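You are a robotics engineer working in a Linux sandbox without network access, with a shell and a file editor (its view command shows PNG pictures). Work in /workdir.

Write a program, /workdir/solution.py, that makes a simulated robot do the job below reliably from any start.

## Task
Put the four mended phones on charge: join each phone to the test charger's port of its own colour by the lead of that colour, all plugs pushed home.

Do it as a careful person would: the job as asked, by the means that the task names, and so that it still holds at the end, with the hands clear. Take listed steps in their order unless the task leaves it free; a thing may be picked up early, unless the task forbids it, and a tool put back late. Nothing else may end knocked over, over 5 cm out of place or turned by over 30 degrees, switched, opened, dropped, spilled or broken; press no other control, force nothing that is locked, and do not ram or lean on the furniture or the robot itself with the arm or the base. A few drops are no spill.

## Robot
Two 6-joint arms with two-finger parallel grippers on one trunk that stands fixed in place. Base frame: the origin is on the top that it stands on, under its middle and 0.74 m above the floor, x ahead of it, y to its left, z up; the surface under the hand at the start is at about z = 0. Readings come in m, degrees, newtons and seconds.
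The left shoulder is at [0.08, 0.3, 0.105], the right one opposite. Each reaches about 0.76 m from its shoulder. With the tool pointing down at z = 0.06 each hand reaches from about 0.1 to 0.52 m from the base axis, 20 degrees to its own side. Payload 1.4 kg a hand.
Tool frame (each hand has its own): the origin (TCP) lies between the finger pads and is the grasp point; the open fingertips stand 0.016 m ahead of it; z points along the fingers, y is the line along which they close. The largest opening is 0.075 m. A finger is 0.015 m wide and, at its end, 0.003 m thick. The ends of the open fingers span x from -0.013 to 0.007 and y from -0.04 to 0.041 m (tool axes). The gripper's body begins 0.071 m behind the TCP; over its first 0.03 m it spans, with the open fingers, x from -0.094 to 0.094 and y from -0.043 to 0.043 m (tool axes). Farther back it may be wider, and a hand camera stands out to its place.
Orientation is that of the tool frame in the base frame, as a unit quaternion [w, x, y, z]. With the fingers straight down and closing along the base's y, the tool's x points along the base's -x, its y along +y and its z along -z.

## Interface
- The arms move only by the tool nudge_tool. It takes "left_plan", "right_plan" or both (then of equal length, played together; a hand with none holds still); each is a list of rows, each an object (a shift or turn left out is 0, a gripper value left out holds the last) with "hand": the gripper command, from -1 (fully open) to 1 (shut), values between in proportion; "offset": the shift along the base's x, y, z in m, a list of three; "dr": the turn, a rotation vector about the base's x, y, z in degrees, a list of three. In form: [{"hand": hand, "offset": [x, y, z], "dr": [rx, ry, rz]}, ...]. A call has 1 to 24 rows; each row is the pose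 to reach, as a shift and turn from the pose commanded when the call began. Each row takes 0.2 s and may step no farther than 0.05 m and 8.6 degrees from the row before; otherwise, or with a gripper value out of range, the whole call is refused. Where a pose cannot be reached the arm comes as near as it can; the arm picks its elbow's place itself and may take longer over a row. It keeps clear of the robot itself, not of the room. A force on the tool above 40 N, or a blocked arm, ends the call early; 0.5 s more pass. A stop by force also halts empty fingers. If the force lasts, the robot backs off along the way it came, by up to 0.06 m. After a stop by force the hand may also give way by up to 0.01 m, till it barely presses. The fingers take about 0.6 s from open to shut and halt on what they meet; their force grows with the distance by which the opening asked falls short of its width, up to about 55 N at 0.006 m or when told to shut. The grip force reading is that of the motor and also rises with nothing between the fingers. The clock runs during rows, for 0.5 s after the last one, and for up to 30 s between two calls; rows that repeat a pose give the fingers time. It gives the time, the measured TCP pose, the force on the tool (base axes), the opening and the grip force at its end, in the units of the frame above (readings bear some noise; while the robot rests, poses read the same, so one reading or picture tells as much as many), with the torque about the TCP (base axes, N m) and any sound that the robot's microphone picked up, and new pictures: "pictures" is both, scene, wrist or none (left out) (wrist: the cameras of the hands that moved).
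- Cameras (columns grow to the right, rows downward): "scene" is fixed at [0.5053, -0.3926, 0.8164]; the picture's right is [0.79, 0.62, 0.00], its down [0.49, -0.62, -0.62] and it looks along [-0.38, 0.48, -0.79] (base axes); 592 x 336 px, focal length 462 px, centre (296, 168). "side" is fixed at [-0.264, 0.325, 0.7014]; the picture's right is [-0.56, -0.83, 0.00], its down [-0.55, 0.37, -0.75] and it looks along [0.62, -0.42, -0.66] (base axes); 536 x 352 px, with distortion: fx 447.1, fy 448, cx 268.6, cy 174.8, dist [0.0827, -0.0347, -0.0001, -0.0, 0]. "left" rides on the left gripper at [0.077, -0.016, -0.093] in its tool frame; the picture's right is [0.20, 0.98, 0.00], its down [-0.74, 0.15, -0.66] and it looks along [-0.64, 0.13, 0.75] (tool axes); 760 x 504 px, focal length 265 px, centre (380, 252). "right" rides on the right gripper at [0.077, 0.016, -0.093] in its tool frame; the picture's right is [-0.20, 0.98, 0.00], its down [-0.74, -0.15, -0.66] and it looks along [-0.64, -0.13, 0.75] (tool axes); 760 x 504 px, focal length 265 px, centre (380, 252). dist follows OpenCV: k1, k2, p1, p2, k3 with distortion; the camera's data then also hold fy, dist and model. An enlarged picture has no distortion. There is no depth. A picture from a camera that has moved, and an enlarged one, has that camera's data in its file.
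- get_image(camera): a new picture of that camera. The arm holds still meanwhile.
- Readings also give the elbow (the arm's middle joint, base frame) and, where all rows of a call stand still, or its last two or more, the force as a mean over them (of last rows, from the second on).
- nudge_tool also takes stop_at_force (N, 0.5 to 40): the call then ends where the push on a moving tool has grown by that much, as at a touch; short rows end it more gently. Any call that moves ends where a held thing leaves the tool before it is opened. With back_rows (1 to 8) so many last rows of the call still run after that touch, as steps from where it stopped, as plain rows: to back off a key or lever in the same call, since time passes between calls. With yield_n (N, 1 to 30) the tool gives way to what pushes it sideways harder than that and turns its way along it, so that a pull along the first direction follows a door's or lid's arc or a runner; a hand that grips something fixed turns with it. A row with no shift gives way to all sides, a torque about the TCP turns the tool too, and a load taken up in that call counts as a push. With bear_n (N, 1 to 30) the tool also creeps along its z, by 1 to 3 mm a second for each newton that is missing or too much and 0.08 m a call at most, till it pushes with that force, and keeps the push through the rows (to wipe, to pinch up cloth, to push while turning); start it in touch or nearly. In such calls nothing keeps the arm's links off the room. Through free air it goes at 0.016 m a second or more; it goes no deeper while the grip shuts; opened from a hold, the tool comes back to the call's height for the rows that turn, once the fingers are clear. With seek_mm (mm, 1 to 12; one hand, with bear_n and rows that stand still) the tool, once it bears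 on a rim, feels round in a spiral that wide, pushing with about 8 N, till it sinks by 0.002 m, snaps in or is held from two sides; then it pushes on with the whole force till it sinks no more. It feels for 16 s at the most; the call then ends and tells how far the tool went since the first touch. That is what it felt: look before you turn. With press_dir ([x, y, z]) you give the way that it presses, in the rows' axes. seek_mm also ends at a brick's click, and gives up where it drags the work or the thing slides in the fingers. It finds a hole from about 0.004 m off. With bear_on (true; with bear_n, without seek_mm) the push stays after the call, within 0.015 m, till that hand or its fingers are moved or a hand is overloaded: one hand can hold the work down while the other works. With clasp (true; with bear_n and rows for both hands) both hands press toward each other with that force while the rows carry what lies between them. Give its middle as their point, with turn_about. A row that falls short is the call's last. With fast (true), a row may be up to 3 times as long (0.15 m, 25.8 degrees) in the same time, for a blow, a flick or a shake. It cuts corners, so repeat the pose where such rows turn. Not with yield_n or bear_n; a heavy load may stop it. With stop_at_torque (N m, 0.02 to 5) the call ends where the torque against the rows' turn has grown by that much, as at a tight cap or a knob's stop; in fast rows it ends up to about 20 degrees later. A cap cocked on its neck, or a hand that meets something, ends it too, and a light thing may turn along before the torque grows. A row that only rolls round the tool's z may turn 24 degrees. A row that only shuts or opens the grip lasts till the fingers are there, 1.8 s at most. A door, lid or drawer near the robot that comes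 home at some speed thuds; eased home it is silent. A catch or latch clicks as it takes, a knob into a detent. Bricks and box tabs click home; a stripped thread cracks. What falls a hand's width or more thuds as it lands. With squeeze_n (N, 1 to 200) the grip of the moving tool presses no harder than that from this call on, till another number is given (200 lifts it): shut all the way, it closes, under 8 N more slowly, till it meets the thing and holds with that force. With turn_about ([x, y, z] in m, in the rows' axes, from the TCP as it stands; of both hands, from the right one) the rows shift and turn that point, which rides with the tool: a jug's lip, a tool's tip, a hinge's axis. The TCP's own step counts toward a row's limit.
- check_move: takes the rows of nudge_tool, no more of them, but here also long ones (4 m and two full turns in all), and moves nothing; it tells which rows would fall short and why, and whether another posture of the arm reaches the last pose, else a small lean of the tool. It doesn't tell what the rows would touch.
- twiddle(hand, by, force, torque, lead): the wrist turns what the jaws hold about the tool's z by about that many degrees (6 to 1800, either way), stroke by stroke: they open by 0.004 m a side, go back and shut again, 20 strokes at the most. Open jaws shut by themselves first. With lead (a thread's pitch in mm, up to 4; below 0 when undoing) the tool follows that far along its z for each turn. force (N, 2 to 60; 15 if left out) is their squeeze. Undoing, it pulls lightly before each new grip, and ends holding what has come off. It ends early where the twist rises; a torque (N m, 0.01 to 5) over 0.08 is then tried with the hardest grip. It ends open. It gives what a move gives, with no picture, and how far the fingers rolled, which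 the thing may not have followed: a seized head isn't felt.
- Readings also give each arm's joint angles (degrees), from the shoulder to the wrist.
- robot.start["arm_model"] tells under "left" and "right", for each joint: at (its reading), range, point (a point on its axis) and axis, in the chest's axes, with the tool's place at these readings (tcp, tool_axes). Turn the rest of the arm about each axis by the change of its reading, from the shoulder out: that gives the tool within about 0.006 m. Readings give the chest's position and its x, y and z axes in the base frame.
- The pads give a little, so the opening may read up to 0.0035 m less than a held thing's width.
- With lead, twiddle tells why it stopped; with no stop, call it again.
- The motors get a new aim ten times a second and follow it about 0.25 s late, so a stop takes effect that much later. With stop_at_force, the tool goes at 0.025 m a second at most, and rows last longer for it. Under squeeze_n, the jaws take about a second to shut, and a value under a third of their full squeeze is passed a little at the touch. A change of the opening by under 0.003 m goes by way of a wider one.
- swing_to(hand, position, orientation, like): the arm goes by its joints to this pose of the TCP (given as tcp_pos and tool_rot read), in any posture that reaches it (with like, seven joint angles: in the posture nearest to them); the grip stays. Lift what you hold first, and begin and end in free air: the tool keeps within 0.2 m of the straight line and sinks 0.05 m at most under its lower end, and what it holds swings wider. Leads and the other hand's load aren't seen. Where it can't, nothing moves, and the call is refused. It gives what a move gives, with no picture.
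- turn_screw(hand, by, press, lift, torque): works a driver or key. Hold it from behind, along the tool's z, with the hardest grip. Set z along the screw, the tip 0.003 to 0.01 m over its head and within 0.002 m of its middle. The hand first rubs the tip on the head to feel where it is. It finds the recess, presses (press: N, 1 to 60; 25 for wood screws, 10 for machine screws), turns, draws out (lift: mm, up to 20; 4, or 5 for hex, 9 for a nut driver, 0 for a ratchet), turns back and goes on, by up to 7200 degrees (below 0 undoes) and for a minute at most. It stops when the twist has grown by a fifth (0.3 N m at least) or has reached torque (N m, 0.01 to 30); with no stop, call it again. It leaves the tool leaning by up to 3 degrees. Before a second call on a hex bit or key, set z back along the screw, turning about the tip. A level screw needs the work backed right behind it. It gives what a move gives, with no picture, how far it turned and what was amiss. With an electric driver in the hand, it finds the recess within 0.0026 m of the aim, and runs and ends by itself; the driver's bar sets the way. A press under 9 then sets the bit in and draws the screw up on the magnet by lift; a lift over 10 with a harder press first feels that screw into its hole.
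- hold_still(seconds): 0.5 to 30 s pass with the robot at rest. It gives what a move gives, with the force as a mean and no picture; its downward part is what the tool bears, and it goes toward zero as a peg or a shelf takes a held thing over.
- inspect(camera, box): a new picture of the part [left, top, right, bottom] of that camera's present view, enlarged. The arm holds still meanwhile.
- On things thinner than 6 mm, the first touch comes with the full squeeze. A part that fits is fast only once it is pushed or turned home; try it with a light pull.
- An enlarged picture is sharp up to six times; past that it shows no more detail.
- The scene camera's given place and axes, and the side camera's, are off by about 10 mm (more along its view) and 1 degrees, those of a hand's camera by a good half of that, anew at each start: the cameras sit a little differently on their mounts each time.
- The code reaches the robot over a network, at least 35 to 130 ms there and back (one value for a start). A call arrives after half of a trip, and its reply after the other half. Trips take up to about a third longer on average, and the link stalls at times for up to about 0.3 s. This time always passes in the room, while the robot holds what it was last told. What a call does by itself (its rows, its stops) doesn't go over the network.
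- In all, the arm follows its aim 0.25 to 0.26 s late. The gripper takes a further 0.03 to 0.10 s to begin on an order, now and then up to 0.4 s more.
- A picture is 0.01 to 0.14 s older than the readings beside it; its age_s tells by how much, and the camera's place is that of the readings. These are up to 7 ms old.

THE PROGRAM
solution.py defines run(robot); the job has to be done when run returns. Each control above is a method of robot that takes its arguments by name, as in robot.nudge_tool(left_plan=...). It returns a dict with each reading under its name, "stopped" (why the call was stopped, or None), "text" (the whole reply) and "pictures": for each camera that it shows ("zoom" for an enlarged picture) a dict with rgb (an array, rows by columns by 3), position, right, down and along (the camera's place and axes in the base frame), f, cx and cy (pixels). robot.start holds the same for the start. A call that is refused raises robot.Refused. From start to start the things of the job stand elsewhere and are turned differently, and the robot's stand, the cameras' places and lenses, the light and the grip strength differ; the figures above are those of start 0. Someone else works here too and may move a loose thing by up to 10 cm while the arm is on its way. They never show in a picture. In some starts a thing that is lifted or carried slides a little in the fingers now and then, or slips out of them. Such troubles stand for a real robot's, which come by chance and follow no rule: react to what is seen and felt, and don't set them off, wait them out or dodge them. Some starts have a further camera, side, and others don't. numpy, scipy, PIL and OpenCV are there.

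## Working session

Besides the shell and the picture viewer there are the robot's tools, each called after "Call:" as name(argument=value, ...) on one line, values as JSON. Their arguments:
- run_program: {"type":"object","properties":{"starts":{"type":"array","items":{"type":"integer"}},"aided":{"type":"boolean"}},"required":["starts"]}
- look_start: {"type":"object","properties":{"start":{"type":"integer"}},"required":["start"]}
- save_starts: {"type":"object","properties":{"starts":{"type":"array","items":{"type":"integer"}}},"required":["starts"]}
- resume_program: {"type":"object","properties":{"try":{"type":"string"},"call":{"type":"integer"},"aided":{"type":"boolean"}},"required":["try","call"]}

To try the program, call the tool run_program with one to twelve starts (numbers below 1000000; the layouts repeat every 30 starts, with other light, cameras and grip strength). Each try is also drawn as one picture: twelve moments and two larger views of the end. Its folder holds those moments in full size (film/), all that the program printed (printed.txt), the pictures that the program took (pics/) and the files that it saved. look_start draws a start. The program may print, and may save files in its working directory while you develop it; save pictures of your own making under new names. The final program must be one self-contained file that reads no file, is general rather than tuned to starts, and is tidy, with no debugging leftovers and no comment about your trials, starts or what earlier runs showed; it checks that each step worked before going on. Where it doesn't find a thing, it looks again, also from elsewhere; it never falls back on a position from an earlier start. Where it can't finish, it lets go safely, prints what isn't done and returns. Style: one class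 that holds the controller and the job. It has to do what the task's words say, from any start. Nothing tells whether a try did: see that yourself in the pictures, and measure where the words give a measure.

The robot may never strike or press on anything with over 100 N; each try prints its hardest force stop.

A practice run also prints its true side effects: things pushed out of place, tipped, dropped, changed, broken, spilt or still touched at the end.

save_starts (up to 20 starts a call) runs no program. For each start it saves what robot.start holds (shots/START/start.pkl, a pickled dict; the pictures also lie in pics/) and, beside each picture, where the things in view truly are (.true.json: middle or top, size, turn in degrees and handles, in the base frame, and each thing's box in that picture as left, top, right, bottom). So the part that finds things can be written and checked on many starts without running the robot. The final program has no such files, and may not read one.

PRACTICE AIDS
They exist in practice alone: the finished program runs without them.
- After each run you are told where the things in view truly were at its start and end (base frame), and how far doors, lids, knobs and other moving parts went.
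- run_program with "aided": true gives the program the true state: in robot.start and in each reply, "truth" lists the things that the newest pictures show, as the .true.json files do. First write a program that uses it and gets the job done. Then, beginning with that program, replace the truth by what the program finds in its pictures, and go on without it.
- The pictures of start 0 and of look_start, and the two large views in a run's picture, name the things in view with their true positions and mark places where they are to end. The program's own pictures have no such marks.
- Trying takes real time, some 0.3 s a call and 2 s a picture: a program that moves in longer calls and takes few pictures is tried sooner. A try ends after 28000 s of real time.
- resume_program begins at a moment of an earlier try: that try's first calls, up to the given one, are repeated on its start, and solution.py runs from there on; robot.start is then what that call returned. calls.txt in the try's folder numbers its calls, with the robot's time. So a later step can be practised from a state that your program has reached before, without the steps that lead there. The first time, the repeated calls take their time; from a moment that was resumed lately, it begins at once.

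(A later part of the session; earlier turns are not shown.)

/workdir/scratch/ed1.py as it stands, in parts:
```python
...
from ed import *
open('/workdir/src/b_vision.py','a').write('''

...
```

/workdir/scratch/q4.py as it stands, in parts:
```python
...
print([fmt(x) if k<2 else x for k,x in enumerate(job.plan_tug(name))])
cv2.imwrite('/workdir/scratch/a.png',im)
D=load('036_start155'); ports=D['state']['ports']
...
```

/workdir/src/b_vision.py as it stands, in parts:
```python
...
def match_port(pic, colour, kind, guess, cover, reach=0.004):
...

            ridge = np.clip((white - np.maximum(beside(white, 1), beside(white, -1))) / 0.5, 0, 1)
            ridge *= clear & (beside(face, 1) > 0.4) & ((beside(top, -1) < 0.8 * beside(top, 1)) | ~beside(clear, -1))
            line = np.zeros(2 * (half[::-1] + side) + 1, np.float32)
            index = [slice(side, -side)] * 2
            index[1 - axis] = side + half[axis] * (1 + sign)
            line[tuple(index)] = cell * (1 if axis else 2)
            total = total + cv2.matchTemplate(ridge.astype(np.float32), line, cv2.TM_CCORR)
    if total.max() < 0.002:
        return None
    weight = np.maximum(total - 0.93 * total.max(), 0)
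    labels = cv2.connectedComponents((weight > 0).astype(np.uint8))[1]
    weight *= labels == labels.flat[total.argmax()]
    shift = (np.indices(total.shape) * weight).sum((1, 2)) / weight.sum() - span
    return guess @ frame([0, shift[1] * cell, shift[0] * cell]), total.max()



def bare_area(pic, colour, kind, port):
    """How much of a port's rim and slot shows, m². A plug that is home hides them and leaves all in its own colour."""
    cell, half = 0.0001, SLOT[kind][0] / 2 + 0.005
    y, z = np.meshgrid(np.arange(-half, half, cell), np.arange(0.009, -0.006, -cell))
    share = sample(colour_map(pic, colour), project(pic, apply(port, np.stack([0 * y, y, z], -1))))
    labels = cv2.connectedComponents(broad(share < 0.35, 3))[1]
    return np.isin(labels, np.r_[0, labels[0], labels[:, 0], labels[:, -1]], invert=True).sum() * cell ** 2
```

```bash
cd /workdir && cat fin.py && python3 - <<'E'
import re
p='src/b_vision.py'; s=open(p).read()
s=s.replace("total.max()\n\n\n\ndef bare_area","total.max()\n\n\ndef bare_area")
s=s.replace("* cell ** 2\n\ndef find_fingertips","* cell ** 2\n\n\ndef find_fingertips")
open(p,'w').write(s)
p='src/a_plan.py'; s=open(p).read(); print(repr(s[-60:]))
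E
head -c 200 src/b_vision.py | cat -A | head -5; python3 -m pycodestyle --version; python3 -m pyflakes --version
```

```text
#!/usr/bin/env python3
"""Build the tidy single file from src/, leaving out the development notes."""
import ast,glob,re,sys
text=''.join(open(f).read() for f in sorted(glob.glob('/workdir/src/[a-y]_*.py')))
lines=text.split('\n'); drop=set()
for n in ast.walk(ast.parse(text)):
    call=isinstance(n,ast.Expr) and isinstance(n.value,ast.Call) and getattr(n.value.func,'attr','') in ('note','note_checkpoint')
    if call or isinstance(n,ast.FunctionDef) and n.name in ('note','note_checkpoint'): drop|=set(range(n.lineno-1,n.end_lineno))
text='\n'.join(l for k,l in enumerate(lines) if k not in drop)
text=re.sub(r'\n\n\n+(    )',r'\n\n\1',text)
tree=ast.parse(text); names=[n.id for n in ast.walk(tree) if isinstance(n,ast.Name) and isinstance(n.ctx,ast.Load)]+[n.attr for n in ast.walk(tree) if isinstance(n,ast.Attribute) and isinstance(n.ctx,ast.Load)]
for n in ast.walk(tree):
    if isinstance(n,ast.FunctionDef):
        if n.name not in names and n.name!='__init__': print('unused def',n.name)
        loc={m.id for m in ast.walk(n) if isinstance(m,ast.Name) and isinstance(m.ctx,ast.Load)}
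        for m in ast.walk(n):
            if isinstance(m,ast.Name) and isinstance(m.ctx,ast.Store) and m.id not in loc and m.id!='_': print('unused local',n.name,m.id)
            if isinstance(m,ast.arg) and m.arg not in loc and m.arg!='self': print('unused arg',n.name,m.arg)
    if isinstance(n,ast.Attribute) and isinstance(n.ctx,ast.Store) and n.attr not in names: print('unused attr',n.attr)
for n in tree.body:
    for name in ([t.id for t in n.targets] if isinstance(n,ast.Assign) else [a.asname or a.name for a in n.names] if isinstance(n,(ast.Import,ast.ImportFrom)) else []):
        if name not in names: print('unused',name)
for k,l in enumerate(text.split('\n')):
    if len(l)>120: print('long',k+1,len(l),l.strip()[:60])
open(sys.argv[1] if len(sys.argv)>1 else '/workdir/solution.py','w').write(text); print(len(text.split('\n')),'lines')
'ce, 0.004], np.arctan2(-way[1], -way[0])))\n    return poses\n'
$
# ---------------------------------------------------------------- pictures$
$
def rays(pic, pixels):$
    """Unit rays, in the camera's frame, through pixels."""$
python3.13: No module named pycodestyle
python3.13: No module named pyflakes
```

```bash
cd /workdir && sed -i '1s/^$/\n/' src/b_vision.py && python3 fin.py && python3 - <<'E'
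import re
t=open('/workdir/solution.py').read().split('\n')
for k,l in enumerate(t):
    if re.match(r'(def |class |# ---)',l):
        n=0
        while k-1-n>=0 and t[k-1-n]=='': n+=1
        prev=t[k-1-n]
        if n!=2 and not prev.startswith('# ---'): print(k+1,n,l)
E
cp solution.py scratch/final_b.py
```

```text
1785 lines
626 1 def find_fingertips(pic):
```

Call:
run_program(starts=[185,180,182,190,192,197,199,206,207,181,183,184])

```text
start 185: the program ran to its end; ended at 842 s after 421 calls; force stops 1, the hardest at 40 N; side effects: none; picture: runs/041_start185/film.png
truly, at the start (base frame, m): green lead middle [0.319, -0.069, 0.002]; wide green plug middle [0.393, -0.011, 0.004], turned -74.0 degrees; narrow green plug middle [0.413, -0.08, 0.004], turned -74.0 degrees; red lead middle [0.328, 0.189, 0.002]; wide red plug middle [0.411, 0.144, 0.004], turned -95.0 degrees; narrow red plug middle [0.418, 0.216, 0.004], turned -95.0 degrees; blue lead middle [0.285, -0.284, 0.002]; wide blue plug middle [0.335, -0.207, 0.004], turned -52.0 degrees; narrow blue plug middle [0.379, -0.264, 0.004], turned -52.0 degrees; yellow lead middle [0.26, 0.059, 0.002]; wide yellow plug middle [0.353, 0.074, 0.004], turned -59.0 degrees; narrow yellow plug middle [0.316, 0.135, 0.004], turned -59.0 degrees; large camera middle [0.415, -0.359, 0.016], turned -86.0 degrees; small camera middle [0.339, -0.359, 0.016], turned -90.0 degrees; green phone middle [0.509, 0.225, 0.031], turned -90.0 degrees; logic board middle [0.415, -0.415, 0.015], turned -86.0 degrees
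truly, at the end (base frame, m): green lead middle [0.361, 0.129, 0.024]; wide green plug middle [0.423, 0.028, 0.031], turned -90.0 degrees; narrow green plug middle [0.423, 0.225, 0.031], turned -90.0 degrees; red lead middle [0.338, 0.097, 0.02]; wide red plug middle [0.423, 0.064, 0.031], turned -90.0 degrees; narrow red plug middle [0.423, 0.137, 0.031], turned -90.0 degrees; blue lead middle [0.338, -0.076, 0.016]; wide blue plug middle [0.423, -0.044, 0.031], turned -90.0 degrees; narrow blue plug middle [0.423, -0.117, 0.031], turned -90.0 degrees; yellow lead middle [0.359, -0.109, 0.028]; wide yellow plug middle [0.423, -0.008, 0.031], turned -90.0 degrees; narrow yellow plug middle [0.423, -0.205, 0.031], turned -90.0 degrees; small camera middle [0.339, -0.359, 0.016], turned -90.0 degrees; large camera middle [0.415, -0.359, 0.016], turned -86.0 degrees; selfie camera middle [0.349, -0.415, 0.015], turned -85.0 degrees; logic board middle [0.415, -0.415, 0.015], turned -86.0 degrees
All four phones are on charge.

start 180: the program ran to its end; ended at 584 s after 293 calls; force stops 0; side effects: none; picture: runs/041_start180/film.png
truly, at the start (base frame, m): green lead middle [0.271, -0.092, 0.002]; wide green plug middle [0.36, -0.061, 0.004], turned -93.0 degrees; narrow green plug middle [0.356, -0.133, 0.004], turned -93.0 degrees; red lead middle [0.219, 0.275, 0.002]; wide red plug middle [0.277, 0.201, 0.004], turned -119.0 degrees; narrow red plug middle [0.312, 0.264, 0.004], turned -119.0 degrees; blue lead middle [0.177, -0.024, 0.003]; wide blue plug middle [0.271, -0.019, 0.004], turned -110.0 degrees; narrow blue plug middle [0.248, -0.085, 0.004], turned -109.0 degrees; yellow lead middle [0.194, 0.145, 0.002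]; wide yellow plug middle [0.252, 0.071, 0.004], turned -120.0 degrees; narrow yellow plug middle [0.287, 0.134, 0.004], turned -120.0 degrees; green phone middle [0.459, 0.275, 0.031], turned -90.0 degrees; large camera middle [0.365, -0.309, 0.016], turned -86.0 degrees; logic board middle [0.365, -0.365, 0.015], turned -86.0 degrees; red phone middle [0.459, 0.187, 0.031], turned -90.0 degrees
truly, at the end (base frame, m): green lead middle [0.306, 0.181, 0.024]; wide green plug middle [0.373, 0.078, 0.031], turned -90.0 degrees; narrow green plug middle [0.373, 0.275, 0.031], turned -90.0 degrees; red lead middle [0.289, 0.153, 0.016]; wide red plug middle [0.373, 0.114, 0.031], turned -90.0 degrees; narrow red plug middle [0.373, 0.187, 0.031], turned -90.0 degrees; blue lead middle [0.287, -0.028, 0.018]; wide blue plug middle [0.373, 0.006, 0.031], turned -90.0 degrees; narrow blue plug middle [0.373, -0.067, 0.031], turned -90.0 degrees; yellow lead middle [0.311, -0.058, 0.023]; wide yellow plug middle [0.373, 0.042, 0.031], turned -90.0 degrees; narrow yellow plug middle [0.373, -0.155, 0.031], turned -90.0 degrees; large camera middle [0.365, -0.309, 0.016], turned -86.0 degrees; logic board middle [0.365, -0.365, 0.015], turned -86.0 degrees; small camera middle [0.289, -0.309, 0.016], turned -90.0 degrees; selfie camera middle [0.299, -0.365, 0.015], turned -85.0 degrees
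All four phones are on charge.

start 182: the program ran to its end; ended at 679 s after 346 calls; force stops 0; side effects: none; picture: runs/041_start182/film.png
truly, at the start (base frame, m): green lead middle [0.324, -0.101, 0.007]; wide green plug middle [0.394, -0.041, 0.004], turned -71.0 degrees; narrow green plug middle [0.417, -0.109, 0.004], turned -71.0 degrees; red lead middle [0.286, 0.2, 0.004]; wide red plug middle [0.377, 0.184, 0.005], turned -77.0 degrees; narrow red plug middle [0.363, 0.256, 0.004], turned -76.0 degrees; blue lead middle [0.231, -0.11, 0.002]; wide blue plug middle [0.311, -0.06, 0.004], turned -81.0 degrees; narrow blue plug middle [0.323, -0.131, 0.004], turned -81.0 degrees; yellow lead middle [0.265, 0.12, 0.004]; wide yellow plug middle [0.322, 0.041, 0.004], turned -124.0 degrees; narrow yellow plug middle [0.355, 0.106, 0.004], turned -120.0 degrees; large camera middle [0.415, -0.359, 0.016], turned -86.0 degrees; small camera middle [0.339, -0.359, 0.016], turned -90.0 degrees; green phone middle [0.509, 0.225, 0.031], turned -90.0 degrees; logic board middle [0.415, -0.415, 0.015], turned -86.0 degrees
truly, at the end (base frame, m): green lead middle [0.36, 0.129, 0.023]; wide green plug middle [0.423, 0.028, 0.031], turned -90.0 degrees; narrow green plug middle [0.423, 0.225, 0.031], turned -90.0 degrees; red lead middle [0.338, 0.101, 0.02]; wide red plug middle [0.423, 0.064, 0.031], turned -90.0 degrees; narrow red plug middle [0.423, 0.137, 0.031], turned -90.0 degrees; blue lead middle [0.338, -0.081, 0.016]; wide blue plug middle [0.423, -0.044, 0.031], turned -90.0 degrees; narrow blue plug middle [0.423, -0.117, 0.031], turned -90.0 degrees; yellow lead middle [0.368, -0.121, 0.023]; wide yellow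 plug middle [0.423, -0.008, 0.031], turned -90.0 degrees; narrow yellow plug middle [0.423, -0.205, 0.031], turned -90.0 degrees; small camera middle [0.339, -0.359, 0.016], turned -90.0 degrees; large camera middle [0.415, -0.359, 0.016], turned -86.0 degrees; selfie camera middle [0.349, -0.415, 0.015], turned -85.0 degrees; camera bezel middle [0.257, -0.359, 0.015], turned -90.0 degrees
All four phones are on charge.

start 190: the program ran to its end; ended at 876 s after 445 calls; force stops 0; side effects: none; picture: runs/041_start190/film.png
truly, at the start (base frame, m): green lead middle [0.257, -0.038, 0.004]; wide green plug middle [0.342, -0.051, 0.004], turned -124.0 degrees; narrow green plug middle [0.324, -0.108, 0.004], turned -116.0 degrees; red lead middle [0.23, 0.187, 0.002]; wide red plug middle [0.324, 0.182, 0.004], turned -70.0 degrees; narrow red plug middle [0.299, 0.249, 0.004], turned -70.0 degrees; blue lead middle [0.285, -0.163, 0.002]; wide blue plug middle [0.379, -0.159, 0.004], turned -110.0 degrees; narrow blue plug middle [0.355, -0.226, 0.004], turned -110.0 degrees; yellow lead middle [0.301, 0.03, 0.004]; wide yellow plug middle [0.386, 0.0, 0.005], turned -87.0 degrees; narrow yellow plug middle [0.389, 0.07, 0.004], turned -86.0 degrees; large camera middle [0.415, -0.359, 0.016], turned -86.0 degrees; small camera middle [0.339, -0.359, 0.016], turned -90.0 degrees; green phone middle [0.509, 0.225, 0.031], turned -90.0 degrees; logic board middle [0.415, -0.415, 0.015], turned -86.0 degrees
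truly, at the end (base frame, m): green lead middle [0.358, 0.108, 0.024]; wide green plug middle [0.318, -0.025, 0.005], turned -153.0 degrees; narrow green plug middle [0.423, 0.225, 0.031], turned -90.0 degrees; red lead middle [0.338, 0.101, 0.017]; wide red plug middle [0.423, 0.064, 0.031], turned -90.0 degrees; narrow red plug middle [0.423, 0.137, 0.031], turned -90.0 degrees; blue lead middle [0.166, -0.201, 0.002]; wide blue plug middle [0.239, -0.155, 0.004], turned -87.0 degrees; narrow blue plug middle [0.264, -0.214, 0.004], turned -79.0 degrees; yellow lead middle [0.336, -0.047, 0.014]; wide yellow plug middle [0.423, -0.008, 0.031], turned -90.0 degrees; narrow yellow plug middle [0.346, -0.144, 0.007], turned -138.0 degrees; large camera middle [0.415, -0.359, 0.016], turned -86.0 degrees; small camera middle [0.339, -0.359, 0.016], turned -90.0 degrees; logic board middle [0.415, -0.415, 0.015], turned -86.0 degrees; selfie camera middle [0.349, -0.415, 0.015], turned -85.0 degrees
Stopped: too many attempts have failed.
Not plugged in: wide green, wide blue, narrow blue.

start 192: the program ran to its end; ended at 696 s after 349 calls; force stops 0; side effects: none; picture: runs/041_start192/film.png
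truly, at the start (base frame, m): green lead middle [0.197, -0.03, 0.002]; wide green plug middle [0.262, 0.037, 0.004], turned -67.0 degrees; narrow green plug middle [0.291, -0.029, 0.004], turned -67.0 degrees; red lead middle [0.201, 0.282, 0.002]; wide red plug middle [0.274, 0.222, 0.004], turned -106.0 degrees; narrow red plug middle [0.294, 0.291, 0.004], turned -106.0 degrees; blue lead middle [0.192, -0.164, 0.002]; wide blue plug middle [0.272, -0.113, 0.004], turned -80.0 degrees; narrow blue plug middle [0.284, -0.184, 0.004], turned -80.0 degrees; yellow lead middle [0.256, 0.095, 0.002]; wide yellow plug middle [0.332, 0.032, 0.004], turned -101.0 degrees; narrow yellow plug middle [0.345, 0.103, 0.004], turned -101.0 degrees; green phone middle [0.459, 0.275, 0.031], turned -90.0 degrees; large camera middle [0.365, -0.309, 0.016], turned -86.0 degrees; logic board middle [0.365, -0.365, 0.015], turned -86.0 degrees; red phone middle [0.459, 0.187, 0.031], turned -90.0 degrees
truly, at the end (base frame, m): green lead middle [0.314, 0.19, 0.022]; wide green plug middle [0.373, 0.078, 0.031], turned -90.0 degrees; narrow green plug middle [0.373, 0.275, 0.031], turned -90.0 degrees; red lead middle [0.288, 0.152, 0.016]; wide red plug middle [0.373, 0.114, 0.031], turned -90.0 degrees; narrow red plug middle [0.373, 0.187, 0.031], turned -90.0 degrees; blue lead middle [0.287, -0.028, 0.021]; wide blue plug middle [0.373, 0.006, 0.031], turned -90.0 degrees; narrow blue plug middle [0.373, -0.067, 0.03], turned -90.0 degrees; yellow lead middle [0.313, -0.056, 0.023]; wide yellow plug middle [0.373, 0.042, 0.031], turned -90.0 degrees; narrow yellow plug middle [0.373, -0.155, 0.031], turned -90.0 degrees; large camera middle [0.365, -0.309, 0.016],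 turned -86.0 degrees; green phone middle [0.459, 0.275, 0.031], turned -90.0 degrees; logic board middle [0.365, -0.365, 0.015], turned -86.0 degrees; small camera middle [0.289, -0.309, 0.016], turned -90.0 degrees
All four phones are on charge.

start 197: the program ran to its end; ended at 692 s after 362 calls; force stops 0; side effects: none; picture: runs/041_start197/film.png
truly, at the start (base frame, m): green lead middle [0.226, 0.071, 0.002]; wide green plug middle [0.32, 0.063, 0.004], turned -117.0 degrees; narrow green plug middle [0.287, -0.001, 0.004], turned -117.0 degrees; red lead middle [0.202, 0.29, 0.004]; wide red plug middle [0.293, 0.267, 0.005], turned -80.0 degrees; narrow red plug middle [0.282, 0.339, 0.004], turned -82.0 degrees; blue lead middle [0.248, -0.123, 0.002]; wide blue plug middle [0.316, -0.057, 0.004], turned -68.0 degrees; narrow blue plug middle [0.342, -0.124, 0.004], turned -68.0 degrees; yellow lead middle [0.228, 0.238, 0.002]; wide yellow plug middle [0.279, 0.158, 0.004], turned -125.0 degrees; narrow yellow plug middle [0.32, 0.217, 0.004], turned -125.0 degrees; green phone middle [0.459, 0.325, 0.031], turned -90.0 degrees; logic board middle [0.365, -0.315, 0.015], turned -86.0 degrees; large camera middle [0.365, -0.259, 0.016], turned -86.0 degrees; red phone middle [0.459, 0.237, 0.031], turned -90.0 degrees
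truly, at the end (base frame, m): green lead middle [0.312, 0.239, 0.023]; wide green plug middle [0.373, 0.128, 0.031], turned -90.0 degrees; narrow green plug middle [0.373, 0.325, 0.031], turned -90.0 degrees; red lead middle [0.289, 0.203, 0.016]; wide red plug middle [0.373, 0.164, 0.031], turned -90.0 degrees; narrow red plug middle [0.373, 0.237, 0.031], turned -90.0 degrees; blue lead middle [0.287, 0.021, 0.019]; wide blue plug middle [0.373, 0.056, 0.031], turned -90.0 degrees; narrow blue plug middle [0.373, -0.017, 0.031], turned -90.0 degrees; yellow lead middle [0.311, -0.008, 0.023]; wide yellow plug middle [0.373, 0.092, 0.031], turned -90.0 degrees; narrow yellow plug middle [0.373, -0.106, 0.031], turned -90.0 degrees; logic board middle [0.365, -0.315, 0.015], turned -86.0 degrees; large camera middle [0.365, -0.259, 0.016], turned -86.0 degrees; green phone middle [0.459, 0.325, 0.031], turned -90.0 degrees; earpiece middle [0.365, -0.371, 0.015], turned -89.0 degrees
All four phones are on charge.

start 199: the program ran to its end; ended at 593 s after 303 calls; force stops 0; side effects: none; picture: runs/041_start199/film.png
truly, at the start (base frame, m): green lead middle [0.212, -0.027, 0.002]; wide green plug middle [0.282, 0.036, 0.004], turned -71.0 degrees; narrow green plug middle [0.306, -0.032, 0.004], turned -71.0 degrees; red lead middle [0.195, 0.29, 0.002]; wide red plug middle [0.252, 0.214, 0.004], turned -120.0 degrees; narrow red plug middle [0.288, 0.276, 0.004], turned -120.0 degrees; blue lead middle [0.19, -0.123, 0.002]; wide blue plug middle [0.273, -0.077, 0.004], turned -83.0 degrees; narrow blue plug middle [0.281, -0.148, 0.004], turned -83.0 degrees; yellow lead middle [0.26, 0.114, 0.002]; wide yellow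 plug middle [0.354, 0.11, 0.004], turned -70.0 degrees; narrow yellow plug middle [0.329, 0.178, 0.004], turned -70.0 degrees; green phone middle [0.459, 0.275, 0.031], turned -90.0 degrees; large camera middle [0.365, -0.309, 0.016], turned -86.0 degrees; logic board middle [0.365, -0.365, 0.015], turned -86.0 degrees; red phone middle [0.459, 0.187, 0.031], turned -90.0 degrees
truly, at the end (base frame, m): green lead middle [0.31, 0.188, 0.024]; wide green plug middle [0.373, 0.078, 0.031], turned -90.0 degrees; narrow green plug middle [0.373, 0.275, 0.031], turned -90.0 degrees; red lead middle [0.289, 0.153, 0.016]; wide red plug middle [0.373, 0.114, 0.031], turned -90.0 degrees; narrow red plug middle [0.373, 0.187, 0.031], turned -90.0 degrees; blue lead middle [0.287, -0.027, 0.02]; wide blue plug middle [0.373, 0.006, 0.031], turned -90.0 degrees; narrow blue plug middle [0.373, -0.067, 0.031], turned -90.0 degrees; yellow lead middle [0.311, -0.057, 0.023]; wide yellow plug middle [0.373, 0.042, 0.031], turned -90.0 degrees; narrow yellow plug middle [0.373, -0.155, 0.031], turned -90.0 degrees; large camera middle [0.365, -0.309, 0.016], turned -86.0 degrees; logic board middle [0.365, -0.365, 0.015], turned -86.0 degrees; green phone middle [0.459, 0.275, 0.031], turned -90.0 degrees; small camera middle [0.289, -0.309, 0.016], turned -90.0 degrees
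All four phones are on charge.

start 206: the program ran to its end; ended at 1100 s after 525 calls; force stops 0; side effects: none; picture: runs/041_start206/film.png
truly, at the start (base frame, m): green lead middle [0.272, -0.011, 0.004]; wide green plug middle [0.366, -0.011, 0.005], turned -112.0 degrees; narrow green plug middle [0.338, -0.078, 0.004], turned -112.0 degrees; red lead middle [0.232, 0.235, 0.002]; wide red plug middle [0.318, 0.195, 0.004], turned -92.0 degrees; narrow red plug middle [0.32, 0.267, 0.004], turned -92.0 degrees; blue lead middle [0.178, -0.126, 0.002]; wide blue plug middle [0.273, -0.118, 0.004], turned -108.0 degrees; narrow blue plug middle [0.251, -0.187, 0.004], turned -108.0 degrees; yellow lead middle [0.277, 0.051, 0.003]; wide yellow plug middle [0.37, 0.064, 0.004], turned -61.0 degrees; narrow yellow plug middle [0.334, 0.125, 0.004], turned -60.0 degrees; large camera middle [0.415, -0.359, 0.016], turned -86.0 degrees; small camera middle [0.339, -0.359, 0.016], turned -90.0 degrees; green phone middle [0.509, 0.225, 0.031], turned -90.0 degrees; logic board middle [0.415, -0.415, 0.015], turned -86.0 degrees
truly, at the end (base frame, m): green lead middle [0.368, 0.14, 0.021]; wide green plug middle [0.423, 0.028, 0.031], turned -90.0 degrees; narrow green plug middle [0.423, 0.225, 0.031], turned -90.0 degrees; red lead middle [0.338, 0.102, 0.016]; wide red plug middle [0.423, 0.064, 0.031], turned -90.0 degrees; narrow red plug middle [0.423, 0.137, 0.031], turned -90.0 degrees; blue lead middle [0.339, -0.072, 0.017]; wide blue plug middle [0.423, -0.044, 0.031], turned -90.0 degrees; narrow blue plug middle [0.423, -0.117, 0.031], turned -90.0 degrees; yellow lead middle [0.361, -0.109, 0.023]; wide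 yellow plug middle [0.423, -0.008, 0.031], turned -90.0 degrees; narrow yellow plug middle [0.423, -0.205, 0.031], turned -90.0 degrees; small camera middle [0.339, -0.359, 0.016], turned -90.0 degrees; large camera middle [0.415, -0.359, 0.016], turned -86.0 degrees; selfie camera middle [0.349, -0.415, 0.015], turned -85.0 degrees; logic board middle [0.415, -0.415, 0.015], turned -86.0 degrees
All four phones are on charge.

start 207: the program ran to its end; ended at 688 s after 339 calls; force stops 0; side effects: none; picture: runs/041_start207/film.png
truly, at the start (base frame, m): green lead middle [0.251, -0.093, 0.004]; wide green plug middle [0.328, -0.03, 0.004], turned -68.0 degrees; narrow green plug middle [0.34, -0.108, 0.004], turned -75.0 degrees; red lead middle [0.246, 0.115, 0.004]; wide red plug middle [0.332, 0.078, 0.004], turned -90.0 degrees; narrow red plug middle [0.332, 0.15, 0.004], turned -90.0 degrees; blue lead middle [0.293, -0.147, 0.002]; wide blue plug middle [0.386, -0.168, 0.004], turned -125.0 degrees; narrow blue plug middle [0.343, -0.227, 0.004], turned -124.0 degrees; yellow lead middle [0.265, 0.064, 0.002]; wide yellow plug middle [0.357, 0.043, 0.004], turned -80.0 degrees; narrow yellow plug middle [0.345, 0.114, 0.004], turned -80.0 degrees; large camera middle [0.415, -0.359, 0.016], turned -86.0 degrees; small camera middle [0.339, -0.359, 0.016], turned -90.0 degrees; green phone middle [0.509, 0.225, 0.031], turned -90.0 degrees; logic board middle [0.415, -0.415, 0.015], turned -86.0 degrees
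truly, at the end (base frame, m): green lead middle [0.36, 0.128, 0.024]; wide green plug middle [0.423, 0.028, 0.031], turned -90.0 degrees; narrow green plug middle [0.423, 0.225, 0.031], turned -90.0 degrees; red lead middle [0.339, 0.091, 0.017]; wide red plug middle [0.423, 0.064, 0.031], turned -90.0 degrees; narrow red plug middle [0.423, 0.137, 0.031], turned -90.0 degrees; blue lead middle [0.338, -0.083, 0.016]; wide blue plug middle [0.423, -0.044, 0.031], turned -90.0 degrees; narrow blue plug middle [0.423, -0.117, 0.031], turned -90.0 degrees; yellow lead middle [0.357, -0.11, 0.026]; wide yellow plug middle [0.423, -0.008, 0.031], turned -90.0 degrees; narrow yellow plug middle [0.423, -0.205, 0.031], turned -90.0 degrees; small camera middle [0.339, -0.359, 0.016], turned -90.0 degrees; large camera middle [0.415, -0.359, 0.016], turned -86.0 degrees; selfie camera middle [0.349, -0.415, 0.015], turned -85.0 degrees; logic board middle [0.415, -0.415, 0.015], turned -86.0 degrees
All four phones are on charge.

start 181: the program ran to its end; ended at 746 s after 364 calls; force stops 0; side effects: none; picture: runs/041_start181/film.png
truly, at the start (base frame, m): green lead middle [0.302, 0.003, 0.002]; wide green plug middle [0.393, -0.022, 0.004], turned -127.0 degrees; narrow green plug middle [0.348, -0.079, 0.004], turned -128.0 degrees; red lead middle [0.282, 0.2, 0.002]; wide red plug middle [0.375, 0.219, 0.004], turned -55.0 degrees; narrow red plug middle [0.333, 0.278, 0.004], turned -55.0 degrees; blue lead middle [0.313, -0.277, 0.002]; wide blue plug middle [0.374, -0.204, 0.004], turned -62.0 degrees; narrow blue plug middle [0.407, -0.268, 0.004], turned -62.0 degrees; yellow lead middle [0.279, 0.104, 0.002]; wide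 yellow plug middle [0.344, 0.038, 0.004], turned -115.0 degrees; narrow yellow plug middle [0.372, 0.099, 0.004], turned -114.0 degrees; large camera middle [0.415, -0.359, 0.016], turned -86.0 degrees; small camera middle [0.339, -0.359, 0.016], turned -90.0 degrees; green phone middle [0.509, 0.225, 0.031], turned -90.0 degrees; logic board middle [0.415, -0.415, 0.015], turned -86.0 degrees
truly, at the end (base frame, m): green lead middle [0.356, 0.132, 0.024]; wide green plug middle [0.423, 0.028, 0.031], turned -90.0 degrees; narrow green plug middle [0.423, 0.225, 0.031], turned -90.0 degrees; red lead middle [0.339, 0.104, 0.016]; wide red plug middle [0.423, 0.064, 0.031], turned -90.0 degrees; narrow red plug middle [0.423, 0.137, 0.031], turned -90.0 degrees; blue lead middle [0.339, -0.071, 0.017]; wide blue plug middle [0.423, -0.044, 0.031], turned -90.0 degrees; narrow blue plug middle [0.423, -0.117, 0.031], turned -90.0 degrees; yellow lead middle [0.362, -0.108, 0.023]; wide yellow plug middle [0.423, -0.008, 0.031], turned -90.0 degrees; narrow yellow plug middle [0.423, -0.205, 0.031], turned -90.0 degrees; small camera middle [0.339, -0.359, 0.016], turned -90.0 degrees; large camera middle [0.415, -0.359, 0.016], turned -86.0 degrees; selfie camera middle [0.349, -0.415, 0.015], turned -85.0 degrees; camera bezel middle [0.257, -0.359, 0.015], turned -90.0 degrees
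All four phones are on charge.

start 183: the program ran to its end; ended at 677 s after 334 calls; force stops 0; side effects: none; picture: runs/041_start183/film.png
truly, at the start (base frame, m): green lead middle [0.284, 0.068, 0.002]; wide green plug middle [0.385, 0.07, 0.004], turned -106.0 degrees; narrow green plug middle [0.346, 0.008, 0.004], turned -106.0 degrees; red lead middle [0.288, 0.211, 0.002]; wide red plug middle [0.378, 0.181, 0.004], turned -86.0 degrees; narrow red plug middle [0.372, 0.252, 0.004], turned -86.0 degrees; blue lead middle [0.207, -0.123, 0.002]; wide blue plug middle [0.281, -0.064, 0.004], turned -74.0 degrees; narrow blue plug middle [0.301, -0.133, 0.004], turned -74.0 degrees; yellow lead middle [0.282, 0.064, 0.006]; wide yellow plug middle [0.383, 0.039, 0.004], turned -87.0 degrees; narrow yellow plug middle [0.348, 0.132, 0.004], turned -70.0 degrees; large camera middle [0.415, -0.359, 0.016], turned -86.0 degrees; small camera middle [0.339, -0.359, 0.016], turned -90.0 degrees; green phone middle [0.509, 0.225, 0.031], turned -90.0 degrees; logic board middle [0.415, -0.415, 0.015], turned -86.0 degrees
truly, at the end (base frame, m): green lead middle [0.36, 0.128, 0.024]; wide green plug middle [0.423, 0.028, 0.031], turned -90.0 degrees; narrow green plug middle [0.423, 0.225, 0.031], turned -90.0 degrees; red lead middle [0.339, 0.092, 0.017]; wide red plug middle [0.423, 0.064, 0.031], turned -90.0 degrees; narrow red plug middle [0.423, 0.137, 0.031], turned -90.0 degrees; blue lead middle [0.338, -0.08, 0.017]; wide blue plug middle [0.423, -0.044, 0.031], turned -90.0 degrees; narrow blue plug middle [0.423, -0.117, 0.031], turned -90.0 degrees; yellow lead middle [0.381, -0.122, 0.023]; wide yellow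 plug middle [0.423, -0.008, 0.031], turned -90.0 degrees; narrow yellow plug middle [0.423, -0.205, 0.031], turned -90.0 degrees; small camera middle [0.339, -0.359, 0.016], turned -90.0 degrees; large camera middle [0.415, -0.359, 0.016], turned -86.0 degrees; selfie camera middle [0.349, -0.415, 0.015], turned -85.0 degrees; logic board middle [0.415, -0.415, 0.015], turned -86.0 degrees
All four phones are on charge.

start 184: the program ran to its end; ended at 679 s after 343 calls; force stops 0; side effects: none; picture: runs/041_start184/film.png
truly, at the start (base frame, m): green lead middle [0.281, 0.001, 0.002]; wide green plug middle [0.375, -0.003, 0.004], turned -115.0 degrees; narrow green plug middle [0.345, -0.068, 0.004], turned -115.0 degrees; red lead middle [0.218, 0.21, 0.004]; wide red plug middle [0.289, 0.149, 0.005], turned -107.0 degrees; narrow red plug middle [0.313, 0.218, 0.004], turned -107.0 degrees; blue lead middle [0.195, -0.178, 0.002]; wide blue plug middle [0.276, -0.127, 0.004], turned -81.0 degrees; narrow blue plug middle [0.287, -0.199, 0.004], turned -81.0 degrees; yellow lead middle [0.278, 0.145, 0.002]; wide yellow plug middle [0.346, 0.079, 0.004], turned -111.0 degrees; narrow yellow plug middle [0.372, 0.146, 0.004], turned -111.0 degrees; large camera middle [0.415, -0.359, 0.016], turned -86.0 degrees; small camera middle [0.339, -0.359, 0.016], turned -90.0 degrees; green phone middle [0.509, 0.225, 0.031], turned -90.0 degrees; logic board middle [0.415, -0.415, 0.015], turned -86.0 degrees
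truly, at the end (base frame, m): green lead middle [0.36, 0.138, 0.024]; wide green plug middle [0.423, 0.028, 0.031], turned -90.0 degrees; narrow green plug middle [0.423, 0.225, 0.031], turned -90.0 degrees; red lead middle [0.339, 0.103, 0.016]; wide red plug middle [0.423, 0.064, 0.031], turned -90.0 degrees; narrow red plug middle [0.423, 0.137, 0.031], turned -90.0 degrees; blue lead middle [0.339, -0.073, 0.017]; wide blue plug middle [0.423, -0.044, 0.031], turned -90.0 degrees; narrow blue plug middle [0.423, -0.117, 0.031], turned -90.0 degrees; yellow lead middle [0.362, -0.109, 0.023]; wide yellow plug middle [0.423, -0.008, 0.031], turned -90.0 degrees; narrow yellow plug middle [0.423, -0.205, 0.031], turned -90.0 degrees; large camera middle [0.415, -0.359, 0.016], turned -86.0 degrees; small camera middle [0.339, -0.359, 0.016], turned -90.0 degrees; logic board middle [0.415, -0.415, 0.015], turned -86.0 degrees; selfie camera middle [0.349, -0.415, 0.015], turned -85.0 degrees
All four phones are on charge.
```

View /workdir/runs/041_start190/film.png

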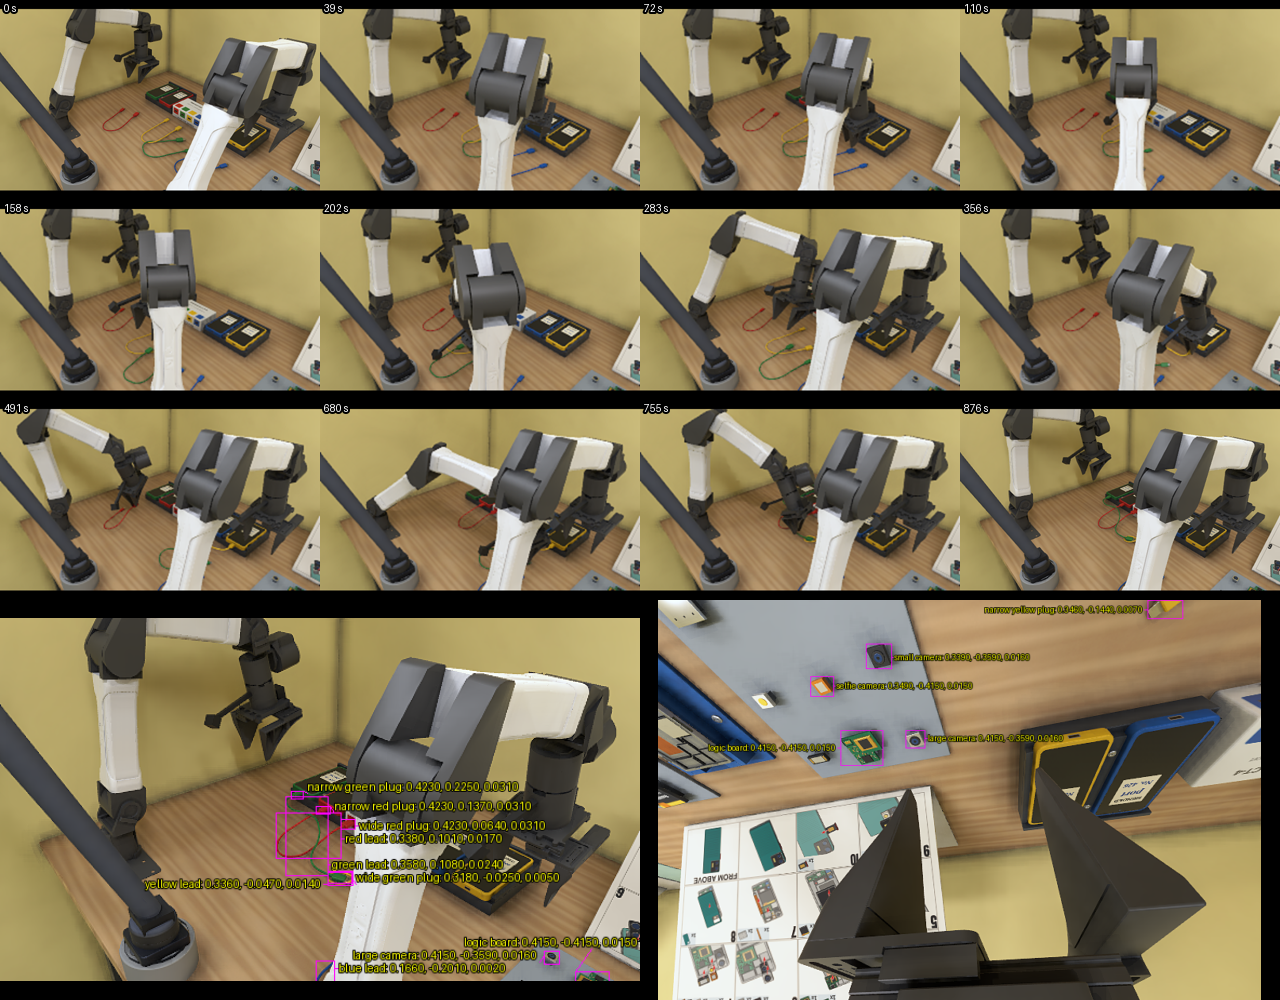

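```bash
cd /workdir && ls runs/041_start190 runs/041_start190/film | head -40; cat tools/mv.py tools/sm.py tools/ov.py; cut -c1-200 runs/041_start190/calls.txt | head -20
```

```text
runs/041_start190:
calls.txt
film
film.png
pics
printed.txt
solution.py

runs/041_start190/film:
00_0s.png
01_39s.png
02_72s.png
03_110s.png
04_158s.png
05_202s.png
06_283s.png
07_356s.png
08_491s.png
09_680s.png
10_755s.png
11_876s.png
#!/usr/bin/env python3
"""compact move list: mv.py RUN [starts]"""
import sys,glob,re
for f in sorted(glob.glob(f'/workdir/runs/{sys.argv[1]}_start*/log.txt'),key=lambda f:int(f.split('start')[1].split('/')[0])):
    s=f.split('start')[1].split('/')[0]
    if len(sys.argv)>2 and s not in sys.argv[2:]: continue
    out=[]
    for l in open(f):
        w=l.split()
        if len(w)<2: continue
        n=w[0].strip('[]').split('|')[-1]
        if w[1]=='MOVE':
            v=[[float(x) for x in g.split()] for g in re.findall(r'\[([^\]|]*)\]',l.split(']',1)[1])]
            out.append(f"\n  {n} {w[2][0]}{'' if w[2][-2:]=='25' else w[2].lstrip('leftright')}:{w[3][2].upper()}{w[4][1]}({v[0][0]:.0f},{v[0][1]:.0f},{v[1][2]:.0f})"+(f">({v[2][0]:.0f},{v[2][1]:.0f},{v[3][2]:.0f})" if len(v)>2 else ''))
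        elif w[1]=='TRY': out.append('IN' if 'True' in l else 'miss')
        elif w[1] in('TROUBLE','SEND','LOST','NOTE'): out.append(f'!{n} '+' '.join(w[2:])[:60])
        elif 'Error' in l or 'Trouble:' in l: out.append('\n  '+l.strip()[:150])
    print('==',s,' '.join(out).replace('\n  ',' | ') if len(sys.argv)<=2 else ' '.join(out))
#!/usr/bin/env python3
"""sm.py cols scale RUN:n,n,n RUN:n ... : pictures at or before call numbers (upright)"""
exec(open('/workdir/tools/dev.py').read())
ims=[]
for a in sys.argv[3:]:
    r,ns=a.split(':'); D=load(r)
    for n in ns.split(','):
        n=max(p['n'] for p in D['pics'] if p['n']<=int(n))
        p=get(D,n); im=bgr(p,min(1.6,150/p['rgb'].mean()))[::-1,::-1].copy(); cv2.putText(im,f'{r}:{n}',(5,28),0,1,(255,255,255),2); ims.append(im)
save(ims,int(sys.argv[1]),float(sys.argv[2]))
#!/usr/bin/env python3
"""ov.py cols scale RUN:n,n,.. : top views merged from the overlook pictures taken just before each call number"""
import os
exec(open('/workdir/tools/dev.py').read())
def top(D,pics,sc=int(os.environ.get("SC",1000))):
    st=D['state']; c=np.mean([p[:3,3] for p in st['ports'].values()],0)
    y,x=np.meshgrid(c[1]+0.31-np.arange(int(0.62*sc))/sc, c[0]+0.02-np.arange(int(0.30*sc))/sc)
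    P=np.stack([x,y,0*x+0.004],-1); out=np.zeros(x.shape+(3,),np.uint8); best=np.full(x.shape,1e9)
    for p in pics:
        L=apply(inv(p['pose']),P); u=project(p,L); ok=in_picture(p,u)&(L[...,2]>0.02)
        rgb=sample(p['rgb'].astype(np.float32),u); d=np.linalg.norm(P-p['pose'][:3,3],axis=-1)+1e3*(sample(finger_mask(p).astype(np.float32),u)>0.5)
        sel=ok&(d<best); out[sel]=rgb[sel][:,::-1]; best[sel]=d[sel]
    return out
ims=[]
for a in sys.argv[3:]:
    r,ns=a.split(':'); D=load(r)
    for n in ns.split(','):
        pics=[]
        for p in [p for p in D['pics'] if p['n']<=int(n)][::-1]:
            if p['f']<400: pics.append(get(D,p['n']))
            elif pics: break
        im=top(D,pics); cv2.putText(im,f'{r}:{n}',(5,25),0,0.8,(255,255,255),2); ims.append(im)
save(ims,int(sys.argv[1]),float(sys.argv[2]))
1 2.8 s nudge_tool
2 2.8 s inspect
3 5.1 s nudge_tool
4 5.1 s inspect
5 7.7 s nudge_tool
6 7.8 s inspect
7 8.2 s inspect
8 10.9 s nudge_tool
9 11.0 s inspect
10 11.3 s inspect
11 15.1 s nudge_tool
12 15.2 s inspect
13 15.6 s inspect
14 18.4 s nudge_tool
15 18.4 s inspect
16 18.7 s inspect
17 21.3 s nudge_tool
18 24.1 s nudge_tool
19 24.1 s inspect
20 26.3 s nudge_tool
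```

```bash
cd /workdir && ls runs/041_start190/pics | tr '\n' ' ' | sed 's/\.json//g' | tr ' ' '\n' | grep png | tr '\n' ' '; echo; awk '$2>600' runs/041_start190/calls.txt | tr '\n' ';' | sed 's/nudge_tool/n/g; s/ s / /g'
```

```text
000_left.png 000_right.png 000_scene.png 000_side.png 002_zoom.png 005_zoom.png 007_zoom.png 008_zoom.png 011_zoom.png 012_zoom.png 014_zoom.png 015_zoom.png 018_zoom.png 019_zoom.png 023_zoom.png 025_zoom.png 027_zoom.png 030_zoom.png 031_zoom.png 033_zoom.png 034_zoom.png 037_zoom.png 038_zoom.png 040_zoom.png 041_zoom.png 044_right.png 046_right.png 050_left.png 054_right.png 057_zoom.png 060_zoom.png 071_right.png 074_right.png 076_right.png 079_right.png 081_zoom.png 085_zoom.png 095_right.png 098_right.png 100_zoom.png 104_zoom.png 114_right.png 116_right.png 118_zoom.png 122_zoom.png 131_right.png 134_right.png 136_zoom.png 139_zoom.png 149_right.png 151_right.png 153_zoom.png 157_zoom.png 166_right.png 168_right.png 171_zoom.png 174_zoom.png 183_right.png 186_left.png 189_left.png 192_zoom.png 195_zoom.png 200_zoom.png 202_zoom.png 204_zoom.png 217_right.png 219_zoom.png 222_zoom.png 228_zoom.png 230_zoom.png 232_zoom.png 243_zoom.png 245_zoom.png 258_right.png 260_right.png 262_right.png 264_right.png 267_left.png 269_left.png 272_left.png 274_left.png 276_left.png 279_right.png 281_right.png 283_right.png 286_right.png 289_left.png 291_left.png 293_left.png 295_zoom.png 298_zoom.png 303_zoom.png 305_zoom.png 307_zoom.png 317_left.png 320_right.png 322_right.png 325_left.png 327_left.png 329_left.png 332_left.png 334_left.png 337_right.png 339_right.png 341_right.png 343_right.png 346_left.png 349_left.png 351_zoom.png 354_zoom.png 359_zoom.png 361_zoom.png 363_zoom.png 373_right.png 375_right.png 378_left.png 380_left.png 382_left.png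 384_left.png 387_left.png 390_right.png 392_right.png 394_right.png 396_right.png 399_left.png 401_left.png 403_zoom.png 407_zoom.png 412_zoom.png 414_zoom.png 416_zoom.png 427_right.png 429_right.png 432_left.png 434_zoom.png 437_left.png 439_left.png 444_zoom.png 447_left.png 450_right.png 453_left.png 455_zoom.png 458_left.png 460_left.png 466_zoom.png 469_left.png 472_right.png 475_left.png 477_zoom.png 480_left.png 482_left.png 487_zoom.png 490_left.png 493_right.png 496_left.png 
315 601.1 n;316 601.2 inspect;317 603.8 n;318 603.8 inspect;319 607.0 n;320 610.6 n;321 613.8 n;322 615.1 n;323 616.5 n;324 618.6 n;325 621.4 n;326 624.0 n;327 624.1 get_image;328 627.1 n;329 627.2 get_image;330 631.0 n;331 634.2 n;332 634.3 get_image;333 637.1 n;334 637.2 get_image;335 639.8 n;336 639.8 get_image;337 642.6 n;338 642.7 get_image;339 645.4 n;340 645.4 get_image;341 649.8 n;342 652.8 n;343 652.9 get_image;344 655.9 n;345 655.9 get_image;346 659.3 n;347 659.3 get_image;348 662.2 n;349 662.3 get_image;350 666.4 n;351 669.0 n;352 669.0 get_image;353 671.8 n;354 671.8 get_image;355 677.3 n;356 677.3 inspect;357 679.9 n;358 681.9 n;359 682.0 inspect;360 683.8 n;361 686.0 n;362 691.4 n;363 693.8 n;364 693.8 inspect;365 698.3 n;366 698.3 inspect;367 700.7 n;368 700.8 inspect;369 704.0 n;370 707.4 n;371 710.5 n;372 713.7 n;373 715.1 n;374 716.4 n;375 718.6 n;376 721.0 n;377 723.5 n;378 723.6 get_image;379 726.4 n;380 726.5 get_image;381 730.0 n;382 733.2 n;383 733.3 get_image;384 737.7 n;385 737.8 inspect;386 740.4 n;387 744.4 n;388 744.4 get_image;389 747.6 n;390 747.6 get_image;391 753.2 n;392 755.1 n;393 757.3 n;394 757.3 inspect;395 760.0 n;396 764.4 n;397 764.4 get_image;398 768.8 n;399 772.0 n;400 772.0 get_image;401 775.6 n;402 778.4 n;403 778.5 get_image;404 782.9 n;405 782.9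 inspect;406 785.6 n;407 789.6 n;408 789.6 get_image;409 792.8 n;410 792.9 get_image;411 799.3 n;412 800.1 n;413 802.0 n;414 804.2 n;415 804.2 inspect;416 806.8 n;417 812.2 n;418 812.3 get_image;419 816.7 n;420 819.9 n;421 819.9 get_image;422 823.5 n;423 826.3 n;424 826.3 get_image;425 830.8 n;426 830.9 inspect;427 833.5 n;428 837.5 n;429 837.5 get_image;430 840.7 n;431 840.8 get_image;432 846.9 n;433 848.9 n;434 851.1 n;435 851.1 inspect;436 853.8 n;437 858.8 n;438 858.8 get_image;439 863.2 n;440 866.4 n;441 866.4 get_image;442 870.0 n;443 872.8 n;444 872.8 get_image;445 875.8 n;
```

```bash
cd /workdir && cat > tools/raw.py <<'E'
#!/usr/bin/env python3
"""raw.py cols scale RUN n,n,n : the run's own pictures by number, upright"""
import sys,glob,cv2,numpy as np
cols,sc,run=int(sys.argv[1]),float(sys.argv[2]),sys.argv[3]
ims=[]
for n in sys.argv[4].split(','):
    f=glob.glob(f'/workdir/runs/{run}/pics/{int(n):03d}_*.png')[0]
    im=cv2.resize(cv2.imread(f),(760,504))[::-1,::-1].copy(); cv2.putText(im,f.split('/')[-1][:-4],(5,28),0,1,(255,255,255),2); ims.append(im)
while len(ims)%cols: ims.append(0*ims[0])
g=np.vstack([np.hstack(ims[k:k+cols]) for k in range(0,len(ims),cols)])
cv2.imwrite('/workdir/scratch/a.png',cv2.resize(g,None,fx=sc,fy=sc,interpolation=cv2.INTER_AREA))
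E
python3 tools/raw.py 4 0.55 041_start190 373,375,378,380,384,387,390,392,394,396,399,401,403,407,412,414,416,427,429,432
```

```text
(no output)
```

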